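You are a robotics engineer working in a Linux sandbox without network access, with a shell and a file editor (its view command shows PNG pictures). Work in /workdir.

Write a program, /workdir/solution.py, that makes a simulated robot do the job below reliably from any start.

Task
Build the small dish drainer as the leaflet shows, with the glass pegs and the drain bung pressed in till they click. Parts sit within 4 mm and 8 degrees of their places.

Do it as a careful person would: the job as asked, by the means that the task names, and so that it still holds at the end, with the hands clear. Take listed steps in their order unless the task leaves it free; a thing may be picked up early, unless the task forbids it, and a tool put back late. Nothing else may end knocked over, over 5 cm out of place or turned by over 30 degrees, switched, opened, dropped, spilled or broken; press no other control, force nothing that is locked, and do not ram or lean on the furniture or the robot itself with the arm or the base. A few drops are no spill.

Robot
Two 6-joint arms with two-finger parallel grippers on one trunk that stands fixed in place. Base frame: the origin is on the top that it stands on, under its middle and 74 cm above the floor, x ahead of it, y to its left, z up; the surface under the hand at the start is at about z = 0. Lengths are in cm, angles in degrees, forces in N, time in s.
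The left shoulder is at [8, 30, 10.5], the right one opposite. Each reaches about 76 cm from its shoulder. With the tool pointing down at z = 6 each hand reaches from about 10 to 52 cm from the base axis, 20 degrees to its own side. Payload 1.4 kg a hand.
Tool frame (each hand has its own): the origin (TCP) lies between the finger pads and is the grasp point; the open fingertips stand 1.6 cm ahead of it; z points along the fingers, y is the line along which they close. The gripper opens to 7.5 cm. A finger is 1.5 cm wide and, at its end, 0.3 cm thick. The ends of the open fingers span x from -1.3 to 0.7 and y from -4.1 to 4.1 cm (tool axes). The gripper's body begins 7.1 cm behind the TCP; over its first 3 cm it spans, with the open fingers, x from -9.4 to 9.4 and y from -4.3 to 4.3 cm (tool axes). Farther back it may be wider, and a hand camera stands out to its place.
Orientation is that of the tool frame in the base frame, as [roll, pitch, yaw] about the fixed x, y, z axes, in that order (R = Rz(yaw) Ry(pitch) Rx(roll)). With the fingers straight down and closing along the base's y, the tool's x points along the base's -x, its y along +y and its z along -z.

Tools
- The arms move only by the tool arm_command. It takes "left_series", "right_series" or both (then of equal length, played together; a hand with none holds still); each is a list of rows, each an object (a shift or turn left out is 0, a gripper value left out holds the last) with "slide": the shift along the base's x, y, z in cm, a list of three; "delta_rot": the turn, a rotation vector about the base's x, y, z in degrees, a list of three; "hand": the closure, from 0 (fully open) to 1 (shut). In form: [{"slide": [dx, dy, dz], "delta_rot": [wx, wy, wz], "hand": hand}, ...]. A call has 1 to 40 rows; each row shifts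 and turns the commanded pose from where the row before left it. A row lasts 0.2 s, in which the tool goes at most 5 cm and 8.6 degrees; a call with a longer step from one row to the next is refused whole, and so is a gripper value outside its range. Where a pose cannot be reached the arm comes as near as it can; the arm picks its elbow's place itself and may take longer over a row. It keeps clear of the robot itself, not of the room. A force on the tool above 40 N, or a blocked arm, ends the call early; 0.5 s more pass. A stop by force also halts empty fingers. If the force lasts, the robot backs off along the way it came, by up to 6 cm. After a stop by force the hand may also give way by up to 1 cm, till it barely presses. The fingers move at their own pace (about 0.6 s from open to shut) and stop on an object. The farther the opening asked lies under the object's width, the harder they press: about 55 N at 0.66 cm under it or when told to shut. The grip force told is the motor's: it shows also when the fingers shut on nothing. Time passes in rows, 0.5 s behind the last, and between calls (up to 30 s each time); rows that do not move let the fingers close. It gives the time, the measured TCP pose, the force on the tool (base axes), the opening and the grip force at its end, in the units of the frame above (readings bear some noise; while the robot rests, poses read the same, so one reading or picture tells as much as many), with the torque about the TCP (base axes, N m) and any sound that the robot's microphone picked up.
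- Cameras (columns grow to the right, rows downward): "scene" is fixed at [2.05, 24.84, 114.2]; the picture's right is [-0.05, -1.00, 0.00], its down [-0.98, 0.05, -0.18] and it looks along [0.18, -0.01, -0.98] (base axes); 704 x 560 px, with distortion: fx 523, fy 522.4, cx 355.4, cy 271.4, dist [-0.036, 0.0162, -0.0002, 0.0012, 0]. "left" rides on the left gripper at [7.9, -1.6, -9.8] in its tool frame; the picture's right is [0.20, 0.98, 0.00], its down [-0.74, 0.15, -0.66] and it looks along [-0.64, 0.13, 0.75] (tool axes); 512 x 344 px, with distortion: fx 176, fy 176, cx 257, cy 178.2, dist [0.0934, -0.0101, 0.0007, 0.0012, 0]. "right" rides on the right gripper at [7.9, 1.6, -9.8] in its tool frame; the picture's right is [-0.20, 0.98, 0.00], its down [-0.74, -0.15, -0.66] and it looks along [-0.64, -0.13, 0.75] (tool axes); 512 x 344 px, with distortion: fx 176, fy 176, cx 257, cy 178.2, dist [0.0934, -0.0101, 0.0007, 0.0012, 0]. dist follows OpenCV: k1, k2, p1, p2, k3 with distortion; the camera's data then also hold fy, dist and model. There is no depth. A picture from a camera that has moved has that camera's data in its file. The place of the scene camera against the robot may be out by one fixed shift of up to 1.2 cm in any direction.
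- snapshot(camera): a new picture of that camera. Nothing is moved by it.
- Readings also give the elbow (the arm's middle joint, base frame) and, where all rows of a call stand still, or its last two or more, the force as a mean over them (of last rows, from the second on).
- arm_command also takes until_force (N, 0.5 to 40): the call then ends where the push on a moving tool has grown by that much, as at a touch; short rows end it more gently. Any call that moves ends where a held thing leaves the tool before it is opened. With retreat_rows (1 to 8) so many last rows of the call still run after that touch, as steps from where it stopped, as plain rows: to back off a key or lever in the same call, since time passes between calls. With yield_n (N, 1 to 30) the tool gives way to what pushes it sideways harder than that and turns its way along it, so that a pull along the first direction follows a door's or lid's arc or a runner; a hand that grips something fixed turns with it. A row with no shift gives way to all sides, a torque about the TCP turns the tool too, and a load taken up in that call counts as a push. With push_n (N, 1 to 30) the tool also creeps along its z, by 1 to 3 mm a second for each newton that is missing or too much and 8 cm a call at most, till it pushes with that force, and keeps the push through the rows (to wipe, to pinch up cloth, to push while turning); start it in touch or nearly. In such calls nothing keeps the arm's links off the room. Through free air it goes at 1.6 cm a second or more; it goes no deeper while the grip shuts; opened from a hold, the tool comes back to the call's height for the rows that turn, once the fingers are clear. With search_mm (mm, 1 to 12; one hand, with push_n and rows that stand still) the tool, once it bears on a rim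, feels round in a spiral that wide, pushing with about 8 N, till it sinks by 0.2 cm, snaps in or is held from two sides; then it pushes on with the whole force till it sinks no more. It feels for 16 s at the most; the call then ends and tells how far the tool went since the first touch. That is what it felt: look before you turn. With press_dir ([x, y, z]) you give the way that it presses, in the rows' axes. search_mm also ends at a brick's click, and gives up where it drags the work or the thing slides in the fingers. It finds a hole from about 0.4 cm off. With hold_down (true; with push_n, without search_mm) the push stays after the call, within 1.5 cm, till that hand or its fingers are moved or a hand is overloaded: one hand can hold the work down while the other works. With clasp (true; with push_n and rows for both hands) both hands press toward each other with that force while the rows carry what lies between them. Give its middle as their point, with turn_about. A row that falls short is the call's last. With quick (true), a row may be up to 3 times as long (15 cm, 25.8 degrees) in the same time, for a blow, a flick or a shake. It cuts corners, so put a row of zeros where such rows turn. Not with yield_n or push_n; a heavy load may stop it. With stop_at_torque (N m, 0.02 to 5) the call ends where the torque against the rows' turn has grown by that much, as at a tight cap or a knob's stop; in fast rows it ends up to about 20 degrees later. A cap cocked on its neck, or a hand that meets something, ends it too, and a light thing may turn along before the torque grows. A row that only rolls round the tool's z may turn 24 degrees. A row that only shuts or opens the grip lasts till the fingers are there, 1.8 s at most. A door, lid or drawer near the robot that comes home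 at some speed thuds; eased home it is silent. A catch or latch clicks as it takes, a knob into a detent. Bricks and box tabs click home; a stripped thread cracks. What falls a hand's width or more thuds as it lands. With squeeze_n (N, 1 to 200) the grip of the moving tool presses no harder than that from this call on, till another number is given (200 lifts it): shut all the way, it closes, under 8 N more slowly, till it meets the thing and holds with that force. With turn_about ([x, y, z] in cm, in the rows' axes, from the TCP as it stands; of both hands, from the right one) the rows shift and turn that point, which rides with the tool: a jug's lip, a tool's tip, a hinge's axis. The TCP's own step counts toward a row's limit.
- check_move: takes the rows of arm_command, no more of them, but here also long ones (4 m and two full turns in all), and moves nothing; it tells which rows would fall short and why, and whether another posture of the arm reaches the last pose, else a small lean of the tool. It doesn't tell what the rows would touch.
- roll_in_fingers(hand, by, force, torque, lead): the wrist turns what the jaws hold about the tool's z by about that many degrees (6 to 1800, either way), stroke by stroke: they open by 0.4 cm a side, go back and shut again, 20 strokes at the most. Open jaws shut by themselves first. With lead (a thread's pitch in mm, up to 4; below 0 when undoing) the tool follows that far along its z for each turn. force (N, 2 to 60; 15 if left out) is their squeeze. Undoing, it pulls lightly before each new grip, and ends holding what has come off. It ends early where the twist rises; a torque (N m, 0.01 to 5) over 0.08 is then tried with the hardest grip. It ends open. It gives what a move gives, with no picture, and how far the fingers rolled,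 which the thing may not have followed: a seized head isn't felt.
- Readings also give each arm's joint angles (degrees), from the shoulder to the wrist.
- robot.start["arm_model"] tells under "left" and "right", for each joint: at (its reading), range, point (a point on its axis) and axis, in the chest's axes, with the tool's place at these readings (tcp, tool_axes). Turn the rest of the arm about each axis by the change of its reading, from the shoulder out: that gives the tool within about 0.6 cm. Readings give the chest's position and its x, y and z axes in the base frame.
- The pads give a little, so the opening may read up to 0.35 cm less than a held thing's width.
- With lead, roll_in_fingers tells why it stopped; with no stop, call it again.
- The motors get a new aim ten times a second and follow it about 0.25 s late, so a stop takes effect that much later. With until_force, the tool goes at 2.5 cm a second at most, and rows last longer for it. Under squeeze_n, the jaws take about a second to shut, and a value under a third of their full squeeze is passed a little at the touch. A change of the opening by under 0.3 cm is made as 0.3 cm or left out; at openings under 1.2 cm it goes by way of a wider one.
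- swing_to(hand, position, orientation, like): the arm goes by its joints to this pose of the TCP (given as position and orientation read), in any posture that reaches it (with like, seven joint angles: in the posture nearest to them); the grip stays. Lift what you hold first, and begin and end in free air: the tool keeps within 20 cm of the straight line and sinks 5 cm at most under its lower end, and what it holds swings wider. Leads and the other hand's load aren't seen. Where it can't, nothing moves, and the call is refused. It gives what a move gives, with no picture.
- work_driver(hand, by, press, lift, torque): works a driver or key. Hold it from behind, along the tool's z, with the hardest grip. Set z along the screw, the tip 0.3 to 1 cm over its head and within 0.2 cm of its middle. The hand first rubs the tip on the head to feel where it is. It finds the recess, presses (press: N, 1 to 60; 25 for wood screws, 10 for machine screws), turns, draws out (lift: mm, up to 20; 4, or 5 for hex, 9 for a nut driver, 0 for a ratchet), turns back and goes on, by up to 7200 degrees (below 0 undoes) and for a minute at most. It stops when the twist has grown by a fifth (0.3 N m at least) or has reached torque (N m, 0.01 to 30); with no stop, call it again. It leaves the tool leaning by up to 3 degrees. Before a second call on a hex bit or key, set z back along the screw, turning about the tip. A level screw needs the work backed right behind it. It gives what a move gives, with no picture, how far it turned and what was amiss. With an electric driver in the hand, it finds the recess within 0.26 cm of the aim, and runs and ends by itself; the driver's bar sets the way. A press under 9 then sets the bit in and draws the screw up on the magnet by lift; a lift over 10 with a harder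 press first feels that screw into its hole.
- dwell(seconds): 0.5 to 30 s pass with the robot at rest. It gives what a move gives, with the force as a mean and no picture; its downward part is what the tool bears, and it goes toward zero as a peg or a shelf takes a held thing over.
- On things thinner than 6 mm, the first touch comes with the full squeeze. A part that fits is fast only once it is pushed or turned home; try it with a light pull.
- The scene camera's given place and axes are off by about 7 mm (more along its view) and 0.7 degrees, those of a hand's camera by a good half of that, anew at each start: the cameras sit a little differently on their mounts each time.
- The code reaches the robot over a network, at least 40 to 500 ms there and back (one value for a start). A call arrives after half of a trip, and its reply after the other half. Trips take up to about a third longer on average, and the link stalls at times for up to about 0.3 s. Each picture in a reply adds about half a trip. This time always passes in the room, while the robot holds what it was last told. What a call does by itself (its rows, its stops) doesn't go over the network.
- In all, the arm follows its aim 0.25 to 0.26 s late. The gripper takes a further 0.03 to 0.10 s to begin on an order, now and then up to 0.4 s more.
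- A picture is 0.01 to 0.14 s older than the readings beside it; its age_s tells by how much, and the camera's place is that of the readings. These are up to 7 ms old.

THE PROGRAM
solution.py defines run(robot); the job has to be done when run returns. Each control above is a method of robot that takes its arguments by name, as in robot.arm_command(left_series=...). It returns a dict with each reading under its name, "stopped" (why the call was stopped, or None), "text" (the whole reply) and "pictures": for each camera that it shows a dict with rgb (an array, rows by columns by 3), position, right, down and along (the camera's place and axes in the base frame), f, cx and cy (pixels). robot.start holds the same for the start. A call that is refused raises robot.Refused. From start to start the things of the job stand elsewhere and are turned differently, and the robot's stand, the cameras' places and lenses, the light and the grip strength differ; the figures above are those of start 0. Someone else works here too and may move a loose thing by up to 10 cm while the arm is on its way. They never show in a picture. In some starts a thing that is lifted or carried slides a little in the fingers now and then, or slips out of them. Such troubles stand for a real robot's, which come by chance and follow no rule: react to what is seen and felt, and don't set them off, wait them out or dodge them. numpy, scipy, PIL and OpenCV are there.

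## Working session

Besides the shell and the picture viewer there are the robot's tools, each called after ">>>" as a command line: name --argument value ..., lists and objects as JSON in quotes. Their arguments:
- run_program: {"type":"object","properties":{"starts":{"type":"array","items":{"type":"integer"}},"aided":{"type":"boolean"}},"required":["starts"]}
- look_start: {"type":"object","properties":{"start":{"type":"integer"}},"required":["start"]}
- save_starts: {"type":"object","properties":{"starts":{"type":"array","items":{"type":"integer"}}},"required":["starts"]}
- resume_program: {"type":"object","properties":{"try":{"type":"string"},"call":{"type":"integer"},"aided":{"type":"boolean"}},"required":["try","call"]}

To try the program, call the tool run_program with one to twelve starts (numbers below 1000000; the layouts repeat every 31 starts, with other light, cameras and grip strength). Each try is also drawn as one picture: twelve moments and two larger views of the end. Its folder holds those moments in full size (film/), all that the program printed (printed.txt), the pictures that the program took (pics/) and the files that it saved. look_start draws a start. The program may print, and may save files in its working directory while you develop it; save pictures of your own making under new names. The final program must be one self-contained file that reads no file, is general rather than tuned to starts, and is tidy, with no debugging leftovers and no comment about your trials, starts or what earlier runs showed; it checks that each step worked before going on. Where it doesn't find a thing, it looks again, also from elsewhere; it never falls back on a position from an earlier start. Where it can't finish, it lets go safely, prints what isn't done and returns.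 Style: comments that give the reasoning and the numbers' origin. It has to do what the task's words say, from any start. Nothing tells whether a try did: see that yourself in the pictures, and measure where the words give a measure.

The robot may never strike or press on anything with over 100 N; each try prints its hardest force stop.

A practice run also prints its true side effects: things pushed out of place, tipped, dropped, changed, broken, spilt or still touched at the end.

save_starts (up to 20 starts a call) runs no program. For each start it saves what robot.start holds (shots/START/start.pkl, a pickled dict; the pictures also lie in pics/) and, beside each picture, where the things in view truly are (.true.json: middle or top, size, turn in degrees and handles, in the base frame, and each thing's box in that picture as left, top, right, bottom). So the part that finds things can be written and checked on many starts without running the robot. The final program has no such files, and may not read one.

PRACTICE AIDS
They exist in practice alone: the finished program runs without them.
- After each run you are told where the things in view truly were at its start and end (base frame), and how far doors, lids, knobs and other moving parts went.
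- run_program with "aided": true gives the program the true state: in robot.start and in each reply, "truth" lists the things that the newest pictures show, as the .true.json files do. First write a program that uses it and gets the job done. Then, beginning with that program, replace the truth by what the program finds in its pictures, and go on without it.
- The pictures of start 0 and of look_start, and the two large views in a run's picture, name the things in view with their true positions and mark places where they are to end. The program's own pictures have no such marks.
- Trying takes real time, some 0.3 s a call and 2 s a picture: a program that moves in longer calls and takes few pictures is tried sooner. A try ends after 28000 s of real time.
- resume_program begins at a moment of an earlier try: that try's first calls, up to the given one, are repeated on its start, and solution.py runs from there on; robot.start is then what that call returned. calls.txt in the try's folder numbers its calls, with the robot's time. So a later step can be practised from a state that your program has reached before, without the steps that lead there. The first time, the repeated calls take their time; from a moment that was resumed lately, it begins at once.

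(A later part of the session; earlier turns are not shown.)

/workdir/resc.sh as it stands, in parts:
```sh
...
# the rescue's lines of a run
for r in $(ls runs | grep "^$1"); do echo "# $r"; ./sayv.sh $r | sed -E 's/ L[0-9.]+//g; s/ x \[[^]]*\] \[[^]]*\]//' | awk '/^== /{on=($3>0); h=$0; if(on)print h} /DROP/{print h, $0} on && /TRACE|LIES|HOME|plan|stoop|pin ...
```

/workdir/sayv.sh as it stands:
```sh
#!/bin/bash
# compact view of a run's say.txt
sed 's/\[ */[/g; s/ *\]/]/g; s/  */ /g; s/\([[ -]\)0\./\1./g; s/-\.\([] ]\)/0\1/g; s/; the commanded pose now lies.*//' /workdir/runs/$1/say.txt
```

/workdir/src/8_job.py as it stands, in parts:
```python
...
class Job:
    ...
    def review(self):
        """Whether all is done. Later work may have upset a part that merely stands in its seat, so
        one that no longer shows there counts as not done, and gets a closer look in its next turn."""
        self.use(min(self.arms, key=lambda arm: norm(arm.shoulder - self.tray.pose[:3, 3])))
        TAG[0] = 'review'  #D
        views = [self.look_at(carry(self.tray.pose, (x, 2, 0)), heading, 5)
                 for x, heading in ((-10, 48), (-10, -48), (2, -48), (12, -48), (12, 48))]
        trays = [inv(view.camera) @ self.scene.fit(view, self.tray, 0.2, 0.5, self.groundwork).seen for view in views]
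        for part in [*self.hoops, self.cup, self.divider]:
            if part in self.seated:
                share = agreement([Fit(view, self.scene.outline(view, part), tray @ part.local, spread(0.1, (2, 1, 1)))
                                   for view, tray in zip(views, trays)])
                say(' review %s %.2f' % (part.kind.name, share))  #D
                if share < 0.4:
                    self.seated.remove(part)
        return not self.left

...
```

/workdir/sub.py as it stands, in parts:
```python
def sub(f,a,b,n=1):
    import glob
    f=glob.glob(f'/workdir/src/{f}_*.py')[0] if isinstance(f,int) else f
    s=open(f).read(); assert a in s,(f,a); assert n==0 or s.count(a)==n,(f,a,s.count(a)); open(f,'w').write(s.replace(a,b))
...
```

```bash
cd /workdir && grep -h -o "passed its limit at [0-9]* N" runs/0{23,25,26,27,28,30}_*/say.txt | sort | awk '{print $5}' | sort -n | tr '\n' ' '; echo; grep -c "passed its limit" runs/0{26,30}_*/say.txt | tr '\n' ' '; for s in 1006 1010; do echo "# $s"; ./sayv.sh 030_start$s | grep -B5 -A3 "could not be brought over the peg" | cut -c1-260; done
```

```text
40 42 43 43 43 43 44 44 44 45 46 46 47 47 47 47 48 49 49 49 51 52 54 54 
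runs/026_start102/say.txt:0 runs/026_start104/say.txt:0 runs/026_start107/say.txt:0 runs/026_start108/say.txt:0 runs/026_start110/say.txt:0 runs/026_start111/say.txt:0 runs/026_start112/say.txt:0 runs/026_start116/say.txt:0 runs/026_start117/say.txt:0 runs/026_start118/say.txt:0 runs/026_start97/say.txt:0 runs/026_start98/say.txt:0 runs/030_start1006/say.txt:1 runs/030_start1008/say.txt:0 runs/030_start1009/say.txt:0 runs/030_start1010/say.txt:0 # 1006
 >515 t1037 l p [19.48 31.85 10.22] z [.15 -.15 -.98] F [-.3 -.6 1.7] op 1.35 {'push_n': 1, 'press_dir': [0, 0, -1]} 
 >516 t1039 l p [19.33 31.84 9.92] z [.14 -.15 -.98] F [.3 .7 23.1] op 1.35 {'push_n': 22, 'press_dir': [0, 0, -1]} ['heard: snap', 'heard=snap']
 >517 t1041 l p [19.45 31.85 10.09] z [.15 -.15 -.98] F [-1.3 .8 1.9] op 1.35 {'push_n': 1, 'press_dir': [0, 0, -1]} 
== peg 0 519
 v120 peg stand 1.00 134 [.49 -.3 .11 -.34 -.29 -2.62] v121 peg stand .96 106 [.15 -.12 .12 -.17 -.32 .09] L0.10 L0.23 L0.32 L0.13
TROUBLE the fingers could not be brought over the peg
== peg 1 532
 v122 peg stand 1.00 118 [.11 -.1 .24 -.32 -.33 .12] v123 peg stand 1.00 106 [.22 -.05 .18 -.28 -.3 .17] L0.19 L0.08
 v124 peg stand .96 98 [.2 -.09 .24 -.76 -.13 .19] raw [-.13 -.06 -.12 .34 -.02 -.23] shut 1.35 [-.13 -.06 -.12 .34 -.02 -.23] axis [.26 -.19 -.95] x [-.77 .55 -.32] [44.29 38.37 58.99 63.61 92.1 10.94]
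# 1010
 >393 t759 l p [16.75 40.12 10.22] z [.02 -.01 -1.] F [-.4 -1. 2.5] op 1.29 {'push_n': 1, 'press_dir': [0, 0, -1]} 
 >394 t761 l p [16.73 40.11 9.95] z [.02 -.01 -1.] F [2.6 2.6 21.8] op 1.29 {'push_n': 22, 'press_dir': [0, 0, -1]} ['heard: snap', 'heard=snap']
 >395 t763 l p [16.79 40.16 10.08] z [.02 -.01 -1.] F [.9 -1.5 .8] op 1.29 {'push_n': 1, 'press_dir': [0, 0, -1]} 
== peg 0 397
 v101 peg stand .99 204 [-.26 -.48 .13 -.54 .12 .88] v102 peg stand .99 183 [-.04 -.36 .11 -.53 .12 .3] L0.26 L0.41 L0.57 L0.56
TROUBLE the fingers could not be brought over the peg
== peg 1 410
 v103 peg stand 1.00 213 [-.09 -.06 .22 -.5 .13 -.29] v104 peg stand 1.00 207 [0 -.36 .12 -.55 .08 .05] L0.23 L0.11
 v105 peg stand .96 192 [0 -.12 .02 -.23 .28 .5] raw [-.14 -.02 .45 .26 .24 -.23] shut 1.29 [-.14 -.02 .45 .26 .24 -.23] axis [.11 -.01 -.99] x [-.99 .11 -.11] [44.62 42.28 49.72 76.99 93.75 36.03]
```

```bash
cd /workdir && python3 - <<'E'
from sub import *
sub(8, "                if share < 0.4:\n                    self.seated.remove(part)", "                if share < 0.5:\n                    self.seated.remove(part)")
E
./build.sh src/dev.py ex11.py
```

```text
2519 solution.py
```

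>>> run_program --starts '[180,181,182,183,184,185]' --aided true

```text
start 180: the program ran to its end; ended at 2007 s after 908 calls; force stops 0; side effects: none; picture: runs/031_start180/film.png
truly, at the start (base frame, cm): drainer base middle [26.9, 34.0, 1.2], turned -85.0 degrees; drainer rail middle [43.6, 52.7, 0.9], turned -90.0 degrees; drainer rail middle [44.0, 17.0, 0.9], turned -90.0 degrees; plate hoop middle [16.5, 62.7, 5.1], turned 7.0 degrees; plate hoop middle [19.9, 63.0, 5.1], turned 7.0 degrees; plate hoop middle [23.3, 63.4, 5.1], turned 7.0 degrees; plate hoop middle [26.6, 63.8, 5.1], turned 7.0 degrees; plate hoop middle [30.0, 64.2, 5.1], turned 7.0 degrees; plate hoop middle [33.4, 64.6, 5.1], turned 7.0 degrees; plate hoop middle [36.8, 65.0, 5.1], turned 7.0 degrees; cutlery cup middle [17.6, 4.8, 4.3], turned -93.0 degrees; cup divider middle [23.7, -7.6, 5.7], turned -81.0 degrees; glass peg middle [31.9, 3.2, 5.6], turned -71.0 degrees; glass peg middle [37.2, 5.0, 5.6], turned -71.0 degrees; glass peg middle [33.7, -2.1, 5.6], turned -71.0 degrees; glass peg middle [39.0, -0.3, 5.6], turned -71.0 degrees
truly, at the end (base frame, cm): drainer base middle [26.5, 34.3, 1.2], turned -87.0 degrees; drainer rail middle [35.2, 39.3, 1.7], turned -86.0 degrees; drainer rail middle [26.2, 38.8, 1.7], turned 94.0 degrees; plate hoop middle [31.1, 32.3, 5.5], turned -87.0 degrees; plate hoop middle [30.9, 35.4, 5.5], turned -87.0 degrees; plate hoop middle [30.7, 39.3, 5.5], turned -87.0 degrees; plate hoop middle [30.5, 42.3, 5.5], turned -87.0 degrees; plate hoop middle [31.4, 28.6, 5.5], turned -87.0 degrees; plate hoop middle [30.3, 45.8, 5.5], turned 93.0 degrees; plate hoop middle [30.1, 49.3, 5.5], turned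 -87.0 degrees; cutlery cup middle [32.0, 19.7, 5.1], turned -87.0 degrees; cup divider middle [31.9, 19.7, 6.5], turned -87.0 degrees; glass peg middle [18.1, 49.3, 6.1], turned -16.0 degrees; glass peg middle [19.0, 34.3, 6.1], turned -17.0 degrees; glass peg middle [18.5, 41.8, 6.1], turned 3.0 degrees; glass peg middle [19.4, 26.9, 6.1], turned -96.0 degrees
Starting over: the rail is not at its place.
Starting over: the hoop was dropped.
Starting over: the hoop was dropped.
Leaving it for now: neither arm can take the hoop as it lies.
Starting over: the hoop was dropped.
Starting over: the bung was dropped.
Starting over: the bung was not between the fingers, which shut to 0.0 cm.
Starting over: the bung was wedged, and had to be dragged clear.
All parts are in their seats.

start 181: the program ran to its end; ended at 1843 s after 823 calls; force stops 0; side effects: none; picture: runs/031_start181/film.png
truly, at the start (base frame, cm): drainer base middle [27.6, 11.5, 1.2], turned -92.0 degrees; drainer rail middle [43.6, 26.8, 0.9], turned -92.0 degrees; drainer rail middle [43.7, -2.7, 0.9], turned -93.0 degrees; plate hoop middle [12.0, 47.9, 5.1], turned -16.0 degrees; plate hoop middle [15.3, 46.9, 5.1], turned -16.0 degrees; plate hoop middle [18.5, 45.9, 5.1], turned -16.0 degrees; plate hoop middle [25.0, 44.0, 5.1], turned -16.0 degrees; plate hoop middle [28.3, 43.1, 5.1], turned -16.0 degrees; plate hoop middle [31.6, 42.1, 5.1], turned -16.0 degrees; cutlery cup middle [18.4, -15.9, 4.3], turned -91.0 degrees; cup divider middle [23.5, -25.2, 5.7], turned -82.0 degrees; glass peg middle [31.0, -13.8, 5.6], turned -91.0 degrees; glass peg middle [36.6, -13.9, 5.6], turned -91.0 degrees; glass peg middle [30.9, -19.4, 5.6], turned -91.0 degrees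; glass peg middle [36.5, -19.5, 5.6], turned -91.0 degrees; drain bung middle [4.3, -14.9, 1.3], turned -125.0 degrees
truly, at the end (base frame, cm): drainer base middle [27.6, 11.4, 1.2], turned -92.0 degrees; drainer rail middle [36.8, 15.6, 1.7], turned -92.0 degrees; drainer rail middle [27.8, 15.9, 1.7], turned -92.0 degrees; plate hoop middle [31.8, 5.5, 5.5], turned -92.0 degrees; plate hoop middle [32.0, 8.9, 5.5], turned -92.0 degrees; plate hoop middle [32.1, 12.3, 5.5], turned -92.0 degrees; plate hoop middle [32.2, 15.8, 5.5], turned -92.0 degrees; plate hoop middle [32.4, 19.1, 5.5], turned -92.0 degrees; plate hoop middle [32.6, 22.5, 5.5], turned -92.0 degrees; plate hoop middle [32.6, 26.0, 5.5], turned -92.0 degrees; cutlery cup middle [31.5, -3.8, 5.1], turned -92.0 degrees; cup divider middle [31.5, -3.9, 6.5], turned -92.0 degrees; glass peg middle [20.4, 19.7, 6.1], turned -111.0 degrees; glass peg middle [19.9, 4.7, 6.1], turned -73.0 degrees; glass peg middle [20.7, 27.2, 6.1], turned 8.0 degrees; glass peg middle [20.1, 12.2, 6.1], turned -33.0 degrees
Starting over: the hoop was dropped.
Starting over: the hoop was dropped.
Starting over: the bung was dropped.
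All parts are in their seats.

start 182: the program ran to its end; ended at 2697 s after 1111 calls; force stops 1, the hardest at 44 N; side effects: none; picture: runs/031_start182/film.png
truly, at the start (base frame, cm): drainer base middle [26.0, 31.7, 1.2], turned -90.0 degrees; drainer rail middle [45.2, 47.8, 0.9], turned -93.0 degrees; drainer rail middle [43.6, 16.1, 0.9], turned -90.0 degrees; plate hoop middle [13.5, 65.7, 5.1], turned -3.0 degrees; plate hoop middle [16.9, 65.5, 5.1], turned -3.0 degrees; plate hoop middle [20.3, 65.3, 5.1], turned -3.0 degrees; plate hoop middle [23.7, 65.1, 5.1], turned -3.0 degrees; plate hoop middle [27.1, 64.9, 5.1], turned -3.0 degrees; plate hoop middle [30.5, 64.7, 5.1], turned -3.0 degrees; plate hoop middle [33.9, 64.5, 5.1], turned -3.0 degrees; cutlery cup middle [19.4, 5.8, 4.3], turned -99.0 degrees; cup divider middle [26.8, -6.4, 5.7], turned -94.0 degrees; glass peg middle [33.3, 7.5, 5.6], turned -104.0 degrees; glass peg middle [38.8, 6.1, 5.6], turned -104.0 degrees; glass peg middle [31.9, 2.0, 5.6], turned -104.0 degrees; glass peg middle [37.4, 0.6, 5.6], turned -104.0 degrees
truly, at the end (base frame, cm): drainer base middle [26.1, 31.7, 1.2], turned -90.0 degrees; drainer rail middle [35.0, 36.2, 1.7], turned -90.0 degrees; drainer rail middle [26.1, 36.2, 1.7], turned 90.0 degrees; plate hoop middle [30.5, 29.4, 5.5], turned -90.0 degrees; plate hoop middle [30.5, 32.8, 5.5], turned -90.0 degrees; plate hoop middle [30.5, 36.0, 5.5], turned -90.0 degrees; plate hoop middle [30.5, 39.6, 5.5], turned -90.0 degrees; plate hoop middle [30.5, 43.0, 5.5], turned -90.0 degrees; plate hoop middle [30.6, 26.0, 5.5], turned -90.0 degrees; plate hoop middle [30.6, 46.4, 5.5], turned -90.0 degrees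; cutlery cup middle [30.6, 16.8, 5.1], turned -90.0 degrees; cup divider middle [30.7, 16.8, 6.5], turned -90.0 degrees; glass peg middle [18.5, 39.7, 6.1], turned -48.0 degrees; glass peg middle [18.6, 24.7, 6.1], turned -89.0 degrees; glass peg middle [18.5, 47.2, 6.1], turned 31.0 degrees; glass peg middle [18.6, 32.2, 6.1], turned -51.0 degrees
Starting over: the hoop was dropped.
Starting over: the hoop was wedged, and had to be dragged clear.
Starting over: the hoop was not between the fingers, which shut to 0.0 cm.
Starting over: the hoop was not between the fingers, which shut to 0.0 cm.
Starting over: the hoop was not between the fingers, which shut to 0.0 cm.
Starting over: the hoop was not between the fingers, which shut to 0.0 cm.
Starting over: the hoop was not between the fingers, which shut to 0.0 cm.
Starting over: the hoop was dropped.
All parts are in their seats.

start 183: the program ran to its end; ended at 1577 s after 646 calls; force stops 0; side effects: none; picture: runs/031_start183/film.png
truly, at the start (base frame, cm): drainer base middle [25.9, 33.9, 1.2], turned -84.0 degrees; drainer rail middle [44.4, 49.9, 0.9], turned -88.0 degrees; drainer rail middle [43.3, 17.2, 0.9], turned -89.0 degrees; plate hoop middle [15.0, 65.8, 5.1], turned -1.0 degrees; plate hoop middle [18.4, 65.8, 5.1], turned -1.0 degrees; plate hoop middle [21.8, 65.7, 5.1], turned -1.0 degrees; plate hoop middle [25.2, 65.7, 5.1], turned -1.0 degrees; plate hoop middle [28.6, 65.6, 5.1], turned -1.0 degrees; plate hoop middle [32.0, 65.6, 5.1], turned -1.0 degrees; plate hoop middle [35.4, 65.6, 5.1], turned -1.0 degrees; cutlery cup middle [21.1, 5.8, 4.3], turned -69.0 degrees; cup divider middle [26.6, -8.5, 5.7], turned -88.0 degrees; glass peg middle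 [32.8, 5.1, 5.6], turned -103.0 degrees; glass peg middle [38.3, 3.8, 5.6], turned -103.0 degrees; glass peg middle [31.5, -0.4, 5.6], turned -103.0 degrees; glass peg middle [37.0, -1.7, 5.6], turned -103.0 degrees
truly, at the end (base frame, cm): drainer base middle [25.9, 33.9, 1.2], turned -84.0 degrees; drainer rail middle [34.3, 39.2, 1.7], turned -84.0 degrees; drainer rail middle [25.4, 38.4, 1.7], turned 96.0 degrees; plate hoop middle [30.8, 28.6, 5.5], turned -84.0 degrees; plate hoop middle [30.5, 32.0, 5.5], turned -85.0 degrees; plate hoop middle [30.1, 35.4, 5.5], turned -84.0 degrees; plate hoop middle [29.9, 38.8, 5.5], turned -85.0 degrees; plate hoop middle [29.5, 42.0, 5.5], turned -84.0 degrees; plate hoop middle [29.2, 45.4, 5.5], turned -84.0 degrees; plate hoop middle [28.8, 49.1, 5.5], turned -84.0 degrees; cutlery cup middle [31.8, 19.5, 5.1], turned 96.0 degrees; cup divider middle [31.8, 19.5, 6.5], turned -84.0 degrees; glass peg middle [17.6, 41.1, 6.1], turned -23.0 degrees; glass peg middle [19.1, 26.2, 6.1], turned -84.0 degrees; glass peg middle [16.9, 48.6, 6.1], turned -45.0 degrees; glass peg middle [18.3, 33.7, 6.1], turned -104.0 degrees
Starting over: the rail slipped out of the fingers.
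Starting over: the hoop was dropped.
Starting over: the cup is not at its place.
Starting over: the bung was dropped.
All parts are in their seats.

start 184: the program ran to its end; ended at 1229 s after 593 calls; force stops 0; side effects: none; picture: runs/031_start184/film.png
truly, at the start (base frame, cm): drainer base middle [27.3, 31.6, 1.2], turned -96.0 degrees; drainer rail middle [44.6, 46.2, 0.9], turned -90.0 degrees; drainer rail middle [44.0, 17.0, 0.9], turned -90.0 degrees; plate hoop middle [12.2, 64.3, 5.1], turned 7.0 degrees; plate hoop middle [15.6, 64.7, 5.1], turned 7.0 degrees; plate hoop middle [18.9, 65.1, 5.1], turned 7.0 degrees; plate hoop middle [22.3, 65.5, 5.1], turned 7.0 degrees; plate hoop middle [25.7, 65.8, 5.1], turned 7.0 degrees; plate hoop middle [29.1, 66.2, 5.1], turned 7.0 degrees; plate hoop middle [32.4, 66.6, 5.1], turned 7.0 degrees; cutlery cup middle [15.4, 6.0, 4.3], turned -90.0 degrees; cup divider middle [24.4, -6.9, 5.7], turned -87.0 degrees; glass peg middle [31.1, 4.5, 5.6], turned -84.0 degrees; glass peg middle [36.7, 5.1, 5.6], turned -84.0 degrees; glass peg middle [31.7, -1.1, 5.6], turned -84.0 degrees; glass peg middle [37.3, -0.5, 5.6], turned -84.0 degrees
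truly, at the end (base frame, cm): drainer base middle [27.3, 31.6, 1.2], turned -96.0 degrees; drainer rail middle [36.7, 35.1, 1.7], turned -96.0 degrees; drainer rail middle [27.8, 36.0, 1.7], turned 84.0 degrees; plate hoop middle [31.2, 25.4, 5.5], turned -96.0 degrees; plate hoop middle [31.5, 28.8, 5.5], turned -96.0 degrees; plate hoop middle [31.8, 32.2, 5.5], turned -96.0 degrees; plate hoop middle [32.2, 35.6, 5.5], turned -96.0 degrees; plate hoop middle [32.5, 39.0, 5.5], turned -96.0 degrees; plate hoop middle [32.9, 42.4, 5.5], turned -96.0 degrees; plate hoop middle [33.2, 45.8, 5.5], turned -96.0 degrees; cutlery cup middle [30.2, 16.3, 5.1], turned -96.0 degrees; cup divider middle [30.3, 16.3, 6.5], turned -96.0 degrees; glass peg middle [21.4, 47.8, 6.1], turned 33.0 degrees; glass peg middle [19.9, 32.9, 6.1], turned -46.0 degrees; glass peg middle [20.7, 40.3, 6.1], turned 13.0 degrees; glass peg middle [19.1, 25.4, 6.1], turned -106.0 degrees
Starting over: the hoop was dropped.
All parts are in their seats.

start 185: the program ran to its end; ended at 3508 s after 1461 calls; force stops 0; side effects: none; picture: runs/031_start185/film.png
truly, at the start (base frame, cm): drainer base middle [28.2, 32.1, 1.2], turned -91.0 degrees; drainer rail middle [44.0, 48.0, 0.9], turned -90.0 degrees; drainer rail middle [44.0, 16.5, 0.9], turned -89.0 degrees; plate hoop middle [12.0, 60.3, 5.1], turned 14.0 degrees; plate hoop middle [15.3, 61.1, 5.1], turned 14.0 degrees; plate hoop middle [18.6, 61.9, 5.1], turned 14.0 degrees; plate hoop middle [21.9, 62.7, 5.1], turned 14.0 degrees; plate hoop middle [25.2, 63.6, 5.1], turned 14.0 degrees; plate hoop middle [28.5, 64.4, 5.1], turned 14.0 degrees; plate hoop middle [31.8, 65.2, 5.1], turned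 14.0 degrees; cutlery cup middle [18.1, 6.5, 4.3], turned -98.0 degrees; cup divider middle [24.3, -7.4, 5.7], turned -86.0 degrees; glass peg middle [32.0, 3.8, 5.6], turned -93.0 degrees; glass peg middle [37.6, 3.5, 5.6], turned -93.0 degrees; glass peg middle [31.7, -1.8, 5.6], turned -93.0 degrees; glass peg middle [37.3, -2.1, 5.6], turned -93.0 degrees
truly, at the end (base frame, cm): drainer base middle [28.2, 32.1, 1.2], turned -91.0 degrees; drainer rail middle [37.4, 36.4, 1.7], turned -91.0 degrees; drainer rail middle [28.4, 36.7, 1.7], turned 89.0 degrees; plate hoop middle [32.6, 26.4, 5.5], turned -91.0 degrees; plate hoop middle [32.7, 29.8, 5.5], turned -91.0 degrees; plate hoop middle [32.8, 33.2, 5.5], turned -91.0 degrees; plate hoop middle [32.8, 36.6, 5.5], turned -91.0 degrees; plate hoop middle [33.0, 39.7, 5.5], turned -91.0 degrees; plate hoop middle [34.8, 44.7, 2.1], turned -76.0 degrees; plate hoop middle [33.1, 47.0, 5.5], turned -91.0 degrees; cutlery cup middle [32.4, 17.1, 5.1], turned -91.0 degrees; cup divider middle [32.4, 17.1, 6.5], turned -91.0 degrees; glass peg middle [20.9, 40.3, 6.1], turned -30.0 degrees; glass peg middle [20.6, 25.3, 6.1], turned -31.0 degrees; glass peg middle [21.1, 47.8, 6.1], turned 10.0 degrees; glass peg middle [20.8, 32.8, 6.1], turned 29.0 degrees
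Starting over: the hoop was dropped.
Starting over: the hoop was dropped.
Starting over: the hoop was dropped.
Starting over: the bung was dropped.
Starting over: the bung was wedged, and had to be dragged clear.
Starting over: the bung was not between the fingers, which shut to 0.0 cm.
Starting over: the bung was wedged, and had to be dragged clear.
Starting over: the hoop was not between the fingers, which shut to 0.0 cm.
Starting over: the hoop was wedged, and had to be dragged clear.
Starting over: the hoop was wedged, and had to be dragged clear.
Starting over: the hoop was wedged, and had to be dragged clear.
Leaving it for now: neither arm can take the hoop as it lies.
Starting over: the hoop was wedged, and had to be dragged clear.
Starting over: the hoop was wedged, and had to be dragged clear.
Leaving it for now: neither arm can take the hoop as it lies.
Not done: hoop.
```

```bash
cd /workdir && ./sayv.sh 031_start185 | sed -E 's/ L[0-9.]+//g; s/ x \[[^]]*\] \[[^]]*\]//' | grep -E "^==|DROP|TRACE|LIES|HOME|plan|stoop|pinched|inhand|SET|placed|TROUBLE|review|DRAG|BARRED" | sed -E 's/ ?>[0-9]+ t[0-9]+.*asked//; s/ v[0-9]+ base [^p]*placed/ placed/' | cut -c1-200
```

```text
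== rail 0 22
 placed .81 163 [-.04 -.03 .16 .53 .14 .08] height .21
== rail 0 54
 placed .99 142 [.02 -.04 .16 -.21 .03 .02] height .17
== hoop 0 82
 placed .90 84 [-.01 -.03 -.03 .32 -.42 -.04] height .01
== hoop 0 108
 DROP hoop 2 [33.33 43.12 3.52] c122
TROUBLE the hoop was dropped
== hoop 1 126
 TRACE v35 [33.45 43.14 8.21] 196/0.82 [33. 43.1 7.2] [. . 1.] 161/0.76 [33.1 43.4 6.5] [-.02 -.01 1.] 88/0.59 [34.1 41.7 3.6] [-.02 1. .09]
 LIES [32.98 43.13 7.34] [. . 1.] sink -.10
 placed .81 84 [-.04 -.01 -.13 -.61 -.12 -.13] height -.12
== hoop 0 168
 DROP hoop 2 [33.23 39.58 3.85] c182
TROUBLE the hoop was dropped
== hoop 1 186
 TRACE v52 [33.24 39.61 8.54] 171/0.85 [33.4 41.7 6.4] [.01 .43 .9] 171/0.85 [33.4 41.7 6.4] [.01 .43 .9] 153/0.86 [33.5 41.6 6.3] [.01 .44 .9]
 LIES [33.43 41.67 6.37] [.01 .43 .9] sink -1.00
 plan 3.5 left grip 3.3 axis [.31 -.01 -.95] to [33.44 39.81 .8] [. . 1.] [.32 .4 -.86]
 stoop [.08 -.06 .38 -.03 -.65 .22] [.04 -.07 -.38] [.2 .1 1.3]
 pinched .78 .78 raw [-.16 -.04 -.36 .78 -.18 -.87] shut .49 [-.16 0 -.36 .96 -.19 -.31] axis [.32 0 -.95]
 inhand v60 .76 83 [.06 -.03 -.05 .12 -.37 -.64] .49
== hoop 2 240
 placed .86 84 [.04 -.1 -.32 1.49 -.51 .05] height -.27
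== hoop 0 242
 DROP hoop 0 [22.61 62.87 4.07] c255
TROUBLE the hoop was dropped
== hoop 1 259
 TRACE v69 [22.54 62.87 8.8] 146/0.82 [22.7 62.8 4.9] [.04 . 1.] 58/0.56 [22.6 62.5 6.7] [-.06 -.1 .99] 48/0.55 [23.4 61.4 5.5] [-.83 -.34 .45]
 HOME hoop stand [.02 -.06 -.16 2.28 -.4 .19]
 placed .89 84 [-.02 -.04 -.06 -.35 -.45 .08] height -.02
== hoop 0 312
 placed .74 84 [-.02 .01 -.05 -.16 -.25 .05] height -.03
== hoop 0 339
 placed .85 84 [.03 -.01 -.06 -.27 -.65 .14] height -.00
== hoop 0 366
 placed .87 84 [0 . . -.33 -.68 .07] height .06
== cup 0 393
 placed .99 131 [-.18 .17 .08 .61 .46 .02] height .16
== divider 0 421
 placed .80 46 [-.09 -.11 -.21 -.62 -.06 .03] height -.21
== peg 0 447
== peg 0 475
== peg 0 500
== peg 0 527
== bung 0 557
 DROP bung 1 [18.59 16.89 14.09] c572
TROUBLE the bung was dropped
== bung 1 576
 TRACE v146 [18.41 17.19 15.23] 32/0.62 [20.9 23.5 1.7] [.51 -.6 -.62] 31/0.60 [20.8 23.6 1.8] [.8 .28 .53] 29/0.59 [21. 23.5 1.8] [.72 .16 .68]
 TRACE v153 [30.53 24.19 15.23] 24/0.59 [37.1 21.3 2.6] [-.17 -.09 -.98] 24/0.57 [37.1 21.2 3.1] [-.2 -.5 .84] 23/0.56 [37. 21.2 3.2] [-.17 -.47 .86]
 TRACE v160 [37.09 21.3 2.59] 17/0.50 [49.2 23.6 2.1] [-.53 .85 .03] 15/0.51 [49.1 23.6 2.2] [.11 -.42 -.9] 14/0.50 [49.1 23.6 2.1] [.07 -.45 -.89]
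 TRACE v167 [49.24 23.64 2.09] 14/0.51 [48.9 23.7 2.9] [-.14 .45 -.88] 11/0.50 [48.9 23.8 2.9] [-.03 .46 -.89] 11/0.49 [48.9 23.7 3.] [-.16 .43 -.89]
 TRACE v174 [18.41 31.19 15.23] 36/0.68 [19.1 24. 2.2] [.68 -.17 -.71] 34/0.65 [18.9 24.1 2.6] [-.76 .38 .53] 33/0.67 [19.2 24. 2.] [.68 -.21 -.71]
 LIES [19.15 24.04 2.16] [.68 -.17 -.71] sink -1.00
 BARRED left [19.09 23.95 3.46] [.29 .5 -.82]
 BARRED left [19.05 23.99 3.46] [.5 .29 -.82]
 BARRED left [18.77 23.82 3.23] [.5 .29 -.82]
 plan 14.3 right grip 2.0 axis [.29 .5 -.82] to [18.88 21.31 3.05] [.68 -.17 -.71] [.29 .5 -.82]
 plan 10.8 right grip 2.0 axis [.29 .5 -.82] to [18.88 21.31 3.05] [.68 -.17 -.71] [.29 .5 -.82]
 stoop [-.25 .02 -.6 .07 .04 .22] [-.09 -.11 .63] [-1. -3.1 2.5]
 DRAG [.59 -2.94 .] [19.28 20.54 2.68] [-1.4 1.2 3.7]
TROUBLE the bung was wedged, and had to be dragged clear
== bung 2 683
 TRACE v185 [19.73 21.1 2.16] 64/0.71 [19.6 23.3 2.1] [-.33 -.94 .11] 62/0.74 [19.6 23.7 1.9] [-.07 -.56 .83] 60/0.70 [19.6 23.3 2.4] [-.31 -.41 .85]
 TRACE v192 [31.86 28.1 2.16] 53/0.68 [19.8 23.1 2.6] [.54 .04 .84] 47/0.66 [19.7 23.3 2.] [-.32 -.93 .17] 47/0.68 [19.7 23.3 2.1] [-.32 -.92 .21]
 TRACE v199 [19.73 35.1 2.16] 61/0.68 [19.7 23.7 1.7] [-.47 .7 .54] 60/0.68 [19.7 23.7 1.7] [-.47 .7 .54] 57/0.67 [19.7 23.8 1.6] [-.48 .69 .54]
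 TRACE v206 [7.61 28.1 2.16] 49/0.66 [19.9 23. 1.7] [-.88 .2 -.44] 45/0.64 [19.6 23.6 1.9] [.98 -.04 -.2] 44/0.64 [19.7 23.7 1.9] [.98 -.04 -.19]
 TRACE v213 [7.61 14.1 2.16] 56/0.76 [19.7 23. 2.4] [-.18 -.96 .21] 54/0.73 [19.8 23. 2.7] [.29 -.12 .95] 54/0.72 [19.7 23.2 2.3] [-.28 -.95 .16]
 LIES [19.61 23.28 2.2] [-.33 -.94 .11] sink -.10
 BARRED right [19.44 4. 2.75] [.69 0 -.72]
 BARRED right [19.87 4.08 3.02] [.42 -.24 -.88]
 plan 5.6 right grip 1.3 axis [.22 .61 -.77] to [20.28 3.84 .22] [-.22 .13 .97] [-.42 .24 -.88]
 stoop [.2 0 .25 .38 .31 .2] [.01 .01 -.32] [.2 -2.4 .6]
 pinched .00 .00 raw [-.25 -.08 -.22 -.2 -.46 -.22] shut 1.17 [-.25 . -.22 0 -.46 0] axis [.22 .6 -.77]
 inhand v221 .00 9 [0 . . . 0 .] 1.14
 SET [.23 0 .62 .47 -.25 .38] [-.3 -1.9 2.6]
== bung 3 781
 TRACE v222 [20. 4. 1.43] 156/0.95 [20.5 2.4 .8] [-.36 -.8 -.48] 151/0.94 [20.5 2.4 .7] [-.35 -.78 -.51] 151/0.94 [20.5 2.4 .7] [-.35 -.78 -.51]
 LIES [20.47 2.4 1.2] [-.36 -.8 -.48] sink -.40
 plan 3.0 right grip .7 axis [.23 .51 -.83] to [19.05 4.55 .75] [.76 -.44 .48] [.35 -.2 -.91]
 stoop [.04 -.01 .06 .03 -.1 .02] [.01 0 -.07] [-1. -1.7 2.8]
 pinched .89 .84 raw [-.53 -.01 .22 .61 .07 1.2] shut 2.65 [-.53 . .22 0 .07 0] axis [.23 .51 -.83]
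 inhand v230 .96 26 [-.19 -.02 .1 -.17 1.65 .3] 2.65
 SET [-.32 -.1 .01 .02 .63 .18] [-.1 -.7 3.]
== bung 4 816
 TRACE v231 [20. 4. 1.35] 167/0.96 [20.3 4.3 1.] [.81 -.37 .46] 152/0.96 [20.3 4.3 .9] [.81 -.37 .45] 152/0.96 [20.3 4.3 1.] [.81 -.38 .46]
 LIES [20.28 4.27 1.35] [.81 -.37 .46] sink -.40
 plan 3.9 right grip .3 axis [. 0 -1.] to [19.43 4. .39] [.45 0 .89] [.58 . -.81]
 stoop [0 .08 .5 .17 -.33 .07] [.04 .07 -.5] [.1 -.3 .3]
TROUBLE the bung was not between the fingers, which shut to .0 cm
== bung 5 842
 TRACE v238 [20.28 4.27 1.35] 85/0.79 [16.5 11.2 .9] [-.7 -.54 -.47] 85/0.79 [16.5 11.2 .9] [-.7 -.54 -.47] 84/0.78 [16.5 11.2 .9] [-.7 -.54 -.47]
 TRACE v245 [16.47 11.17 .89] 126/0.82 [16.5 11.2 .8] [-.69 -.53 -.49] 101/0.82 [16.5 11.2 .8] [-.69 -.53 -.49] 99/0.81 [16.5 11.2 .9] [-.69 -.54 -.49]
 LIES [16.48 11.19 .79] [-.69 -.53 -.49] sink -1.00
 plan 2.2 right grip .6 axis [.17 .3 -.94] to [20.67 6.86 1.41] [-.69 -.53 -.49] [.17 .3 -.94]
 stoop [.1 -.09 -.01 .23 . -.15] [.03 -.13 -.02] [.4 2.2 3.]
 DRAG [3.33 -4.99 .] [19.79 7.28 1.88] [-2. -1. 3.1]
TROUBLE the bung was wedged, and had to be dragged clear
== bung 6 886
 TRACE v252 [19.81 6.2 .79] 156/0.94 [18.7 8. .7] [-.61 -.63 -.48] 155/0.94 [18.7 8.1 .7] [-.6 -.63 -.49] 154/0.94 [18.7 8.1 .6] [-.6 -.63 -.49]
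 LIES [18.72 8.04 1.2] [-.61 -.63 -.48] sink -.50
 plan 3.0 right grip .7 axis [.39 .4 -.83] to [19.05 4.55 .75] [.76 -.44 .48] [.35 -.2 -.92]
 stoop [.06 -.09 .13 .23 -.39 .11] [.09 -.05 -.14] [-.9 -.6 1.8]
 pinched 1.00 1.00 raw [-.45 -.01 .13 -.65 1.02 -.73] shut 2.65 [-.45 . .13 0 1.02 0] axis [.4 .4 -.83]
 inhand v260 .96 26 [-.19 -.03 .18 -.27 2.85 -.02] 2.65
 SET [-.24 .14 -.05 -.25 .54 -.13] [-.2 -.8 1.2]
== bung 7 921
 TRACE v261 [20. 4. 1.35] 167/0.96 [19.9 3.9 .9] [.77 -.43 .46] 151/0.96 [19.9 3.9 .9] [.77 -.43 .46] 149/0.96 [19.9 3.8 .9] [.78 -.44 .46]
 LIES [19.94 3.86 1.3] [.77 -.43 .46] sink -.40
 plan 3.8 right grip .0 axis [. . -1.] to [19.51 4.28 .39] [.39 -.23 .89] [.5 -.29 -.82]
 stoop [-.02 -.03 .12 -.23 . .27] [0 .04 -.12] [-.6 -.2 1.6]
 pinched .79 .83 raw [.13 -.02 -.15 .22 -.08 -.85] shut 2.65 [.13 . -.15 . -.08 .] axis [0 0 -1.]
 inhand v269 1.00 21 [-.18 -.02 .12 -.28 .85 .06] 2.65
 SET [.02 .02 -.12 -.28 .24 .34] [-1.6 -.9 3.2]
== bung 8 957
 TRACE v270 [20. 4. 1.5] 122/0.96 [18.6 4.5 1.1] [-.13 .02 .99] 122/0.96 [18.6 4.4 1.2] [.03 -.04 1.] 120/0.96 [18.6 4.4 1.2] [.01 -.03 1.]
 LIES [18.64 4.47 1.37] [-.13 .02 .99] sink -.30
 review hoop .78
 review hoop .78
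 review hoop .82
 review hoop .76
 review hoop .76
 review hoop .45
 review hoop .80
 review cup .92
 review divider .85
== hoop 0 1014
 placed .62 64 [. .15 1.03 -1.22 .15 -.11] height 1.05
 placed .41 74 [.04 .03 .25 .72 -.24 -.09] height .27
TROUBLE the hoop was not between the fingers, which shut to .0 cm
== hoop 1 1031
 TRACE v292 [33.59 43.48 6.53] 87/0.71 [33.5 43. 6.2] [.03 -.78 .62] 81/0.70 [33.5 42.9 6.3] [-.01 -.76 .65] 62/0.64 [33.2 46. 5.7] [-.03 .22 .97]
 TRACE v299 [45.72 50.48 6.53] 98/0.78 [33.8 42.9 5.8] [-.04 -.77 .64] 8/0.42 [33.7 43.7 5.6] [.06 -.01 1.] 8/0.42 [33.7 43.7 5.6] [.06 -.01 1.]
 TRACE v306 [56.49 49.87 10.05] 72/0.69 [43.5 37.8 1.1] [-.03 -1. 0] 69/0.70 [43.4 37.3 1.1] [-.03 -1. .] 48/0.59 [33.9 43.1 5.9] [-.15 -.76 .64]
 TRACE v313 [43.48 37.82 1.08] 101/0.66 [47.5 34.3 4.9] [. 1. .04] 92/0.62 [47.4 34.4 5.1] [-.06 .99 .14] 80/0.60 [49.1 24.4 4.3] [.06 1. -.04]
 TRACE v320 [49.09 24.43 4.34] 133/0.64 [49. 23.7 4.6] [.02 1. .02] 119/0.67 [48.9 20.8 4.9] [.04 1. -.02] 109/0.64 [49.1 23.6 4.7] [.03 1. -.01]
 LIES [48.98 23.71 4.6] [.02 1. .02] sink -.00
 plan 2.5 left grip 1.4 axis [.34 . -.94] to [47.23 21.5 4.49] [.02 1. .02] [.34 . -.94]
 stoop [.18 -.01 .51 -.11 -.24 -.2] [. -.01 -.55] [1.9 -.3 1.4]
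 DRAG [-1.67 2.49 .] [48.95 26.23 8.37] [3.3 -.5 -.6]
TROUBLE the hoop was wedged, and had to be dragged clear
== hoop 2 1117
 TRACE v327 [47.31 26.2 4.6] 97/0.63 [49. 20.8 4.7] [.09 .99 -.07] 84/0.73 [49.7 18.4 3.9] [-.05 -1. .03] 84/0.73 [49.7 18.4 3.9] [-.05 -1. .03]
 TRACE v334 [49.68 18.4 3.88] 151/0.69 [48.9 20.6 4.8] [.05 1. -.03] 133/0.68 [49. 20.8 4.8] [.02 1. .02] 119/0.66 [49.2 20.8 4.9] [.02 1. .02]
 TRACE v341 [33.57 43.23 .8] 83/0.75 [33.6 42.9 6.] [-.04 -.75 .66] 78/0.70 [33.4 42.8 6.4] [-.03 -.76 .65] 53/0.66 [33.9 42.2 6.4] [-.11 -.63 .77]
 TRACE v348 [59.44 33.2 4.6] 127/0.65 [49.1 21. 4.8] [.03 1. .01] 101/0.64 [49.1 21.1 5.2] [.06 1. -.06] 92/0.63 [49.3 20.9 5.5] [.06 1. -.07]
 TRACE v355 [47.31 40.2 4.6] 84/0.62 [48.1 34.7 4.7] [-.04 1. .09] 83/0.61 [48. 34.8 4.7] [-.05 .99 .12] 82/0.63 [49.2 20.8 4.5] [.06 1. -.03]
 LIES [48.88 20.59 4.79] [.05 1. -.03] sink -.00
 plan 2.1 left grip 1.0 axis [.34 0 -.94] to [46.96 18.39 4.92] [.05 1. -.03] [.34 0 -.94]
 stoop [.09 .01 .51 .08 -.56 -.41] [.09 .01 -.51] [.9 -.4 2.]
 DRAG [-1.67 2.49 .] [48.05 23.33 8.54] [3.2 -.1 .2]
TROUBLE the hoop was wedged, and had to be dragged clear
== hoop 3 1203
 TRACE v362 [47.21 23.08 4.79] 112/0.59 [47.9 23.1 5.6] [.01 1. .03] 107/0.62 [49.6 21. 4.] [.02 1. .01] 102/0.59 [50. 25.8 4.4] [.01 1. .05]
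 TRACE v369 [33.57 43.23 .8] 80/0.70 [33.3 42.7 6.5] [-.06 -.74 .67] 77/0.63 [33.6 46.2 4.2] [-.19 .96 -.19] 70/0.73 [33.8 42.6 6.1] [-.1 -.68 .72]
 TRACE v376 [59.34 30.08 4.79] 89/0.56 [48.5 23.5 5.6] [.02 1. .] 75/0.53 [48.5 23.1 5.3] [.04 1. -.03] 67/0.59 [48.8 20. 5.9] [-.11 -.98 .17]
 TRACE v383 [47.21 37.08 4.79] 52/0.50 [48.1 22.6 5.4] [.04 1. -.02] 51/0.51 [48.1 23.5 5.6] [.03 1. -.01] 20/0.48 [58. 48.8 .6] [.01 -1. -.02]
 TRACE v390 [57.96 48.77 .56] 22/0.56 [55.1 48.5 15.6] [-.19 .17 -.97] 21/0.50 [48.1 23.2 5.6] [. 1. .03] 13/0.46 [47.6 23. 5.5] [.08 1. -.05]
 LIES [47.95 23.11 4.81] [.01 1. .03] sink .80
 plan 2.1 left grip 1.0 axis [.3 -.17 -.94] to [44.96 19. 4.68] [.01 1. .03] [.3 -.17 -.94]
 stoop [.13 .04 .52 -.08 -.06 .01] [.07 .01 -.53] [2. .2 1.]
 DRAG [-2.94 .59 .] [45.91 23.71 8.38] [1.4 -.5 1.4]
TROUBLE the hoop was wedged, and had to be dragged clear
== hoop 4 1289
 TRACE v397 [45. 23.7 4.81] 87/0.60 [48.9 20.7 4.6] [.04 1. -.01] 87/0.66 [49.4 18.8 4.3] [-.07 -1. .06] 83/0.66 [49.5 18.4 4.] [-.06 -1. .04]
 TRACE v404 [33.57 43.23 .8] 90/0.76 [33.8 43.1 5.8] [.02 -.78 .62] 75/0.74 [33.9 42.7 5.9] [-.08 -.71 .7] 75/0.73 [33.6 42.7 6.2] [-.07 -.71 .7]
 LIES [33.77 43.14 5.79] [.02 -.78 .62] sink -1.00
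TROUBLE neither arm can take the hoop as it lies
== hoop 0 1318
 TRACE v411 [33.77 43.14 5.79] 104/0.71 [33.5 43. 6.2] [.01 -.78 .62] 89/0.73 [33.5 42.9 6.1] [. -.78 .63] 71/0.73 [33.5 42.9 6.1] [-.04 -.75 .66]
 TRACE v418 [45.9 50.14 5.79] 103/0.76 [33.8 42.8 5.9] [-.02 -.76 .66] 100/0.75 [33.8 42.8 5.9] [-.02 -.75 .66] 47/0.58 [50.2 48.9 4.8] [-.56 -.02 -.83]
 TRACE v425 [33.77 57.14 5.79] 78/0.74 [33.8 42.9 5.8] [-.03 -.78 .63] 69/0.62 [33.8 46.5 4.] [-.04 1. -.07] 68/0.62 [34. 46.6 4.] [-.02 .99 -.1]
 TRACE v432 [21.65 50.14 5.79] 96/0.74 [33.8 42.7 6.] [-.04 -.75 .67] 83/0.71 [33.8 42.8 6.] [-.03 -.75 .66] 67/0.66 [34. 45.3 3.7] [.04 .75 -.66]
 TRACE v439 [21.65 36.14 5.79] 82/0.73 [33.5 43. 6.] [.01 -.77 .64] 68/0.75 [33.4 43.1 6.] [-.01 -.75 .66] 42/0.57 [50.1 23.9 1.7] [-.93 .36 -.04]
 LIES [33.5 42.97 6.22] [.01 -.78 .62] sink -1.00
 plan 5.3 left grip 2.9 axis [. .34 -.94] to [38.43 49.97 3.29] [.01 -.78 .62] [. .34 -.94]
 stoop [.04 .04 .36 -.1 -.01 .05] [-.04 .09 -.35] [.2 -.4 .5]
 DRAG [4.99 3.33 .] [42.93 45.72 5.55] [.9 -1. 1.4]
TROUBLE the hoop was wedged, and had to be dragged clear
== hoop 1 1405
 TRACE v446 [38.49 46.3 6.22] 175/0.89 [34.5 44.2 2.9] [.06 -1. .] 175/0.90 [34.5 44.2 2.9] [.06 -1. .] 175/0.90 [34.5 44.2 2.9] [.06 -1. .]
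 LIES [34.49 44.22 2.88] [.06 -1. .] sink -1.00
 plan 8.9 left grip 2.3 axis [. 0 -1.] to [37.16 49.5 2.88] [.06 -1. .] [. 0 -1.]
 stoop [-.04 -.05 .17 .24 -.09 -.06] [-.02 -.06 -.17] [.4 -1.3 3.4]
 DRAG [2.94 .59 .] [41.95 45.19 4.16] [-1.7 .1 .1]
TROUBLE the hoop was wedged, and had to be dragged clear
== hoop 2 1435
 TRACE v453 [37.44 44.81 2.88] 151/0.80 [35.4 46.7 1.9] [.03 .98 -.2] 146/0.79 [35.4 46.7 1.9] [.03 .98 -.2] 140/0.81 [35.3 46.8 1.9] [.02 .99 -.16]
 LIES [35.38 46.67 2.] [.03 .98 -.2] sink -.10
TROUBLE neither arm can take the hoop as it lies
 review hoop .78
 review hoop .78
 review hoop .79
 review hoop .78
 review hoop .80
 review hoop .75
 review cup .89
 review divider .82
```

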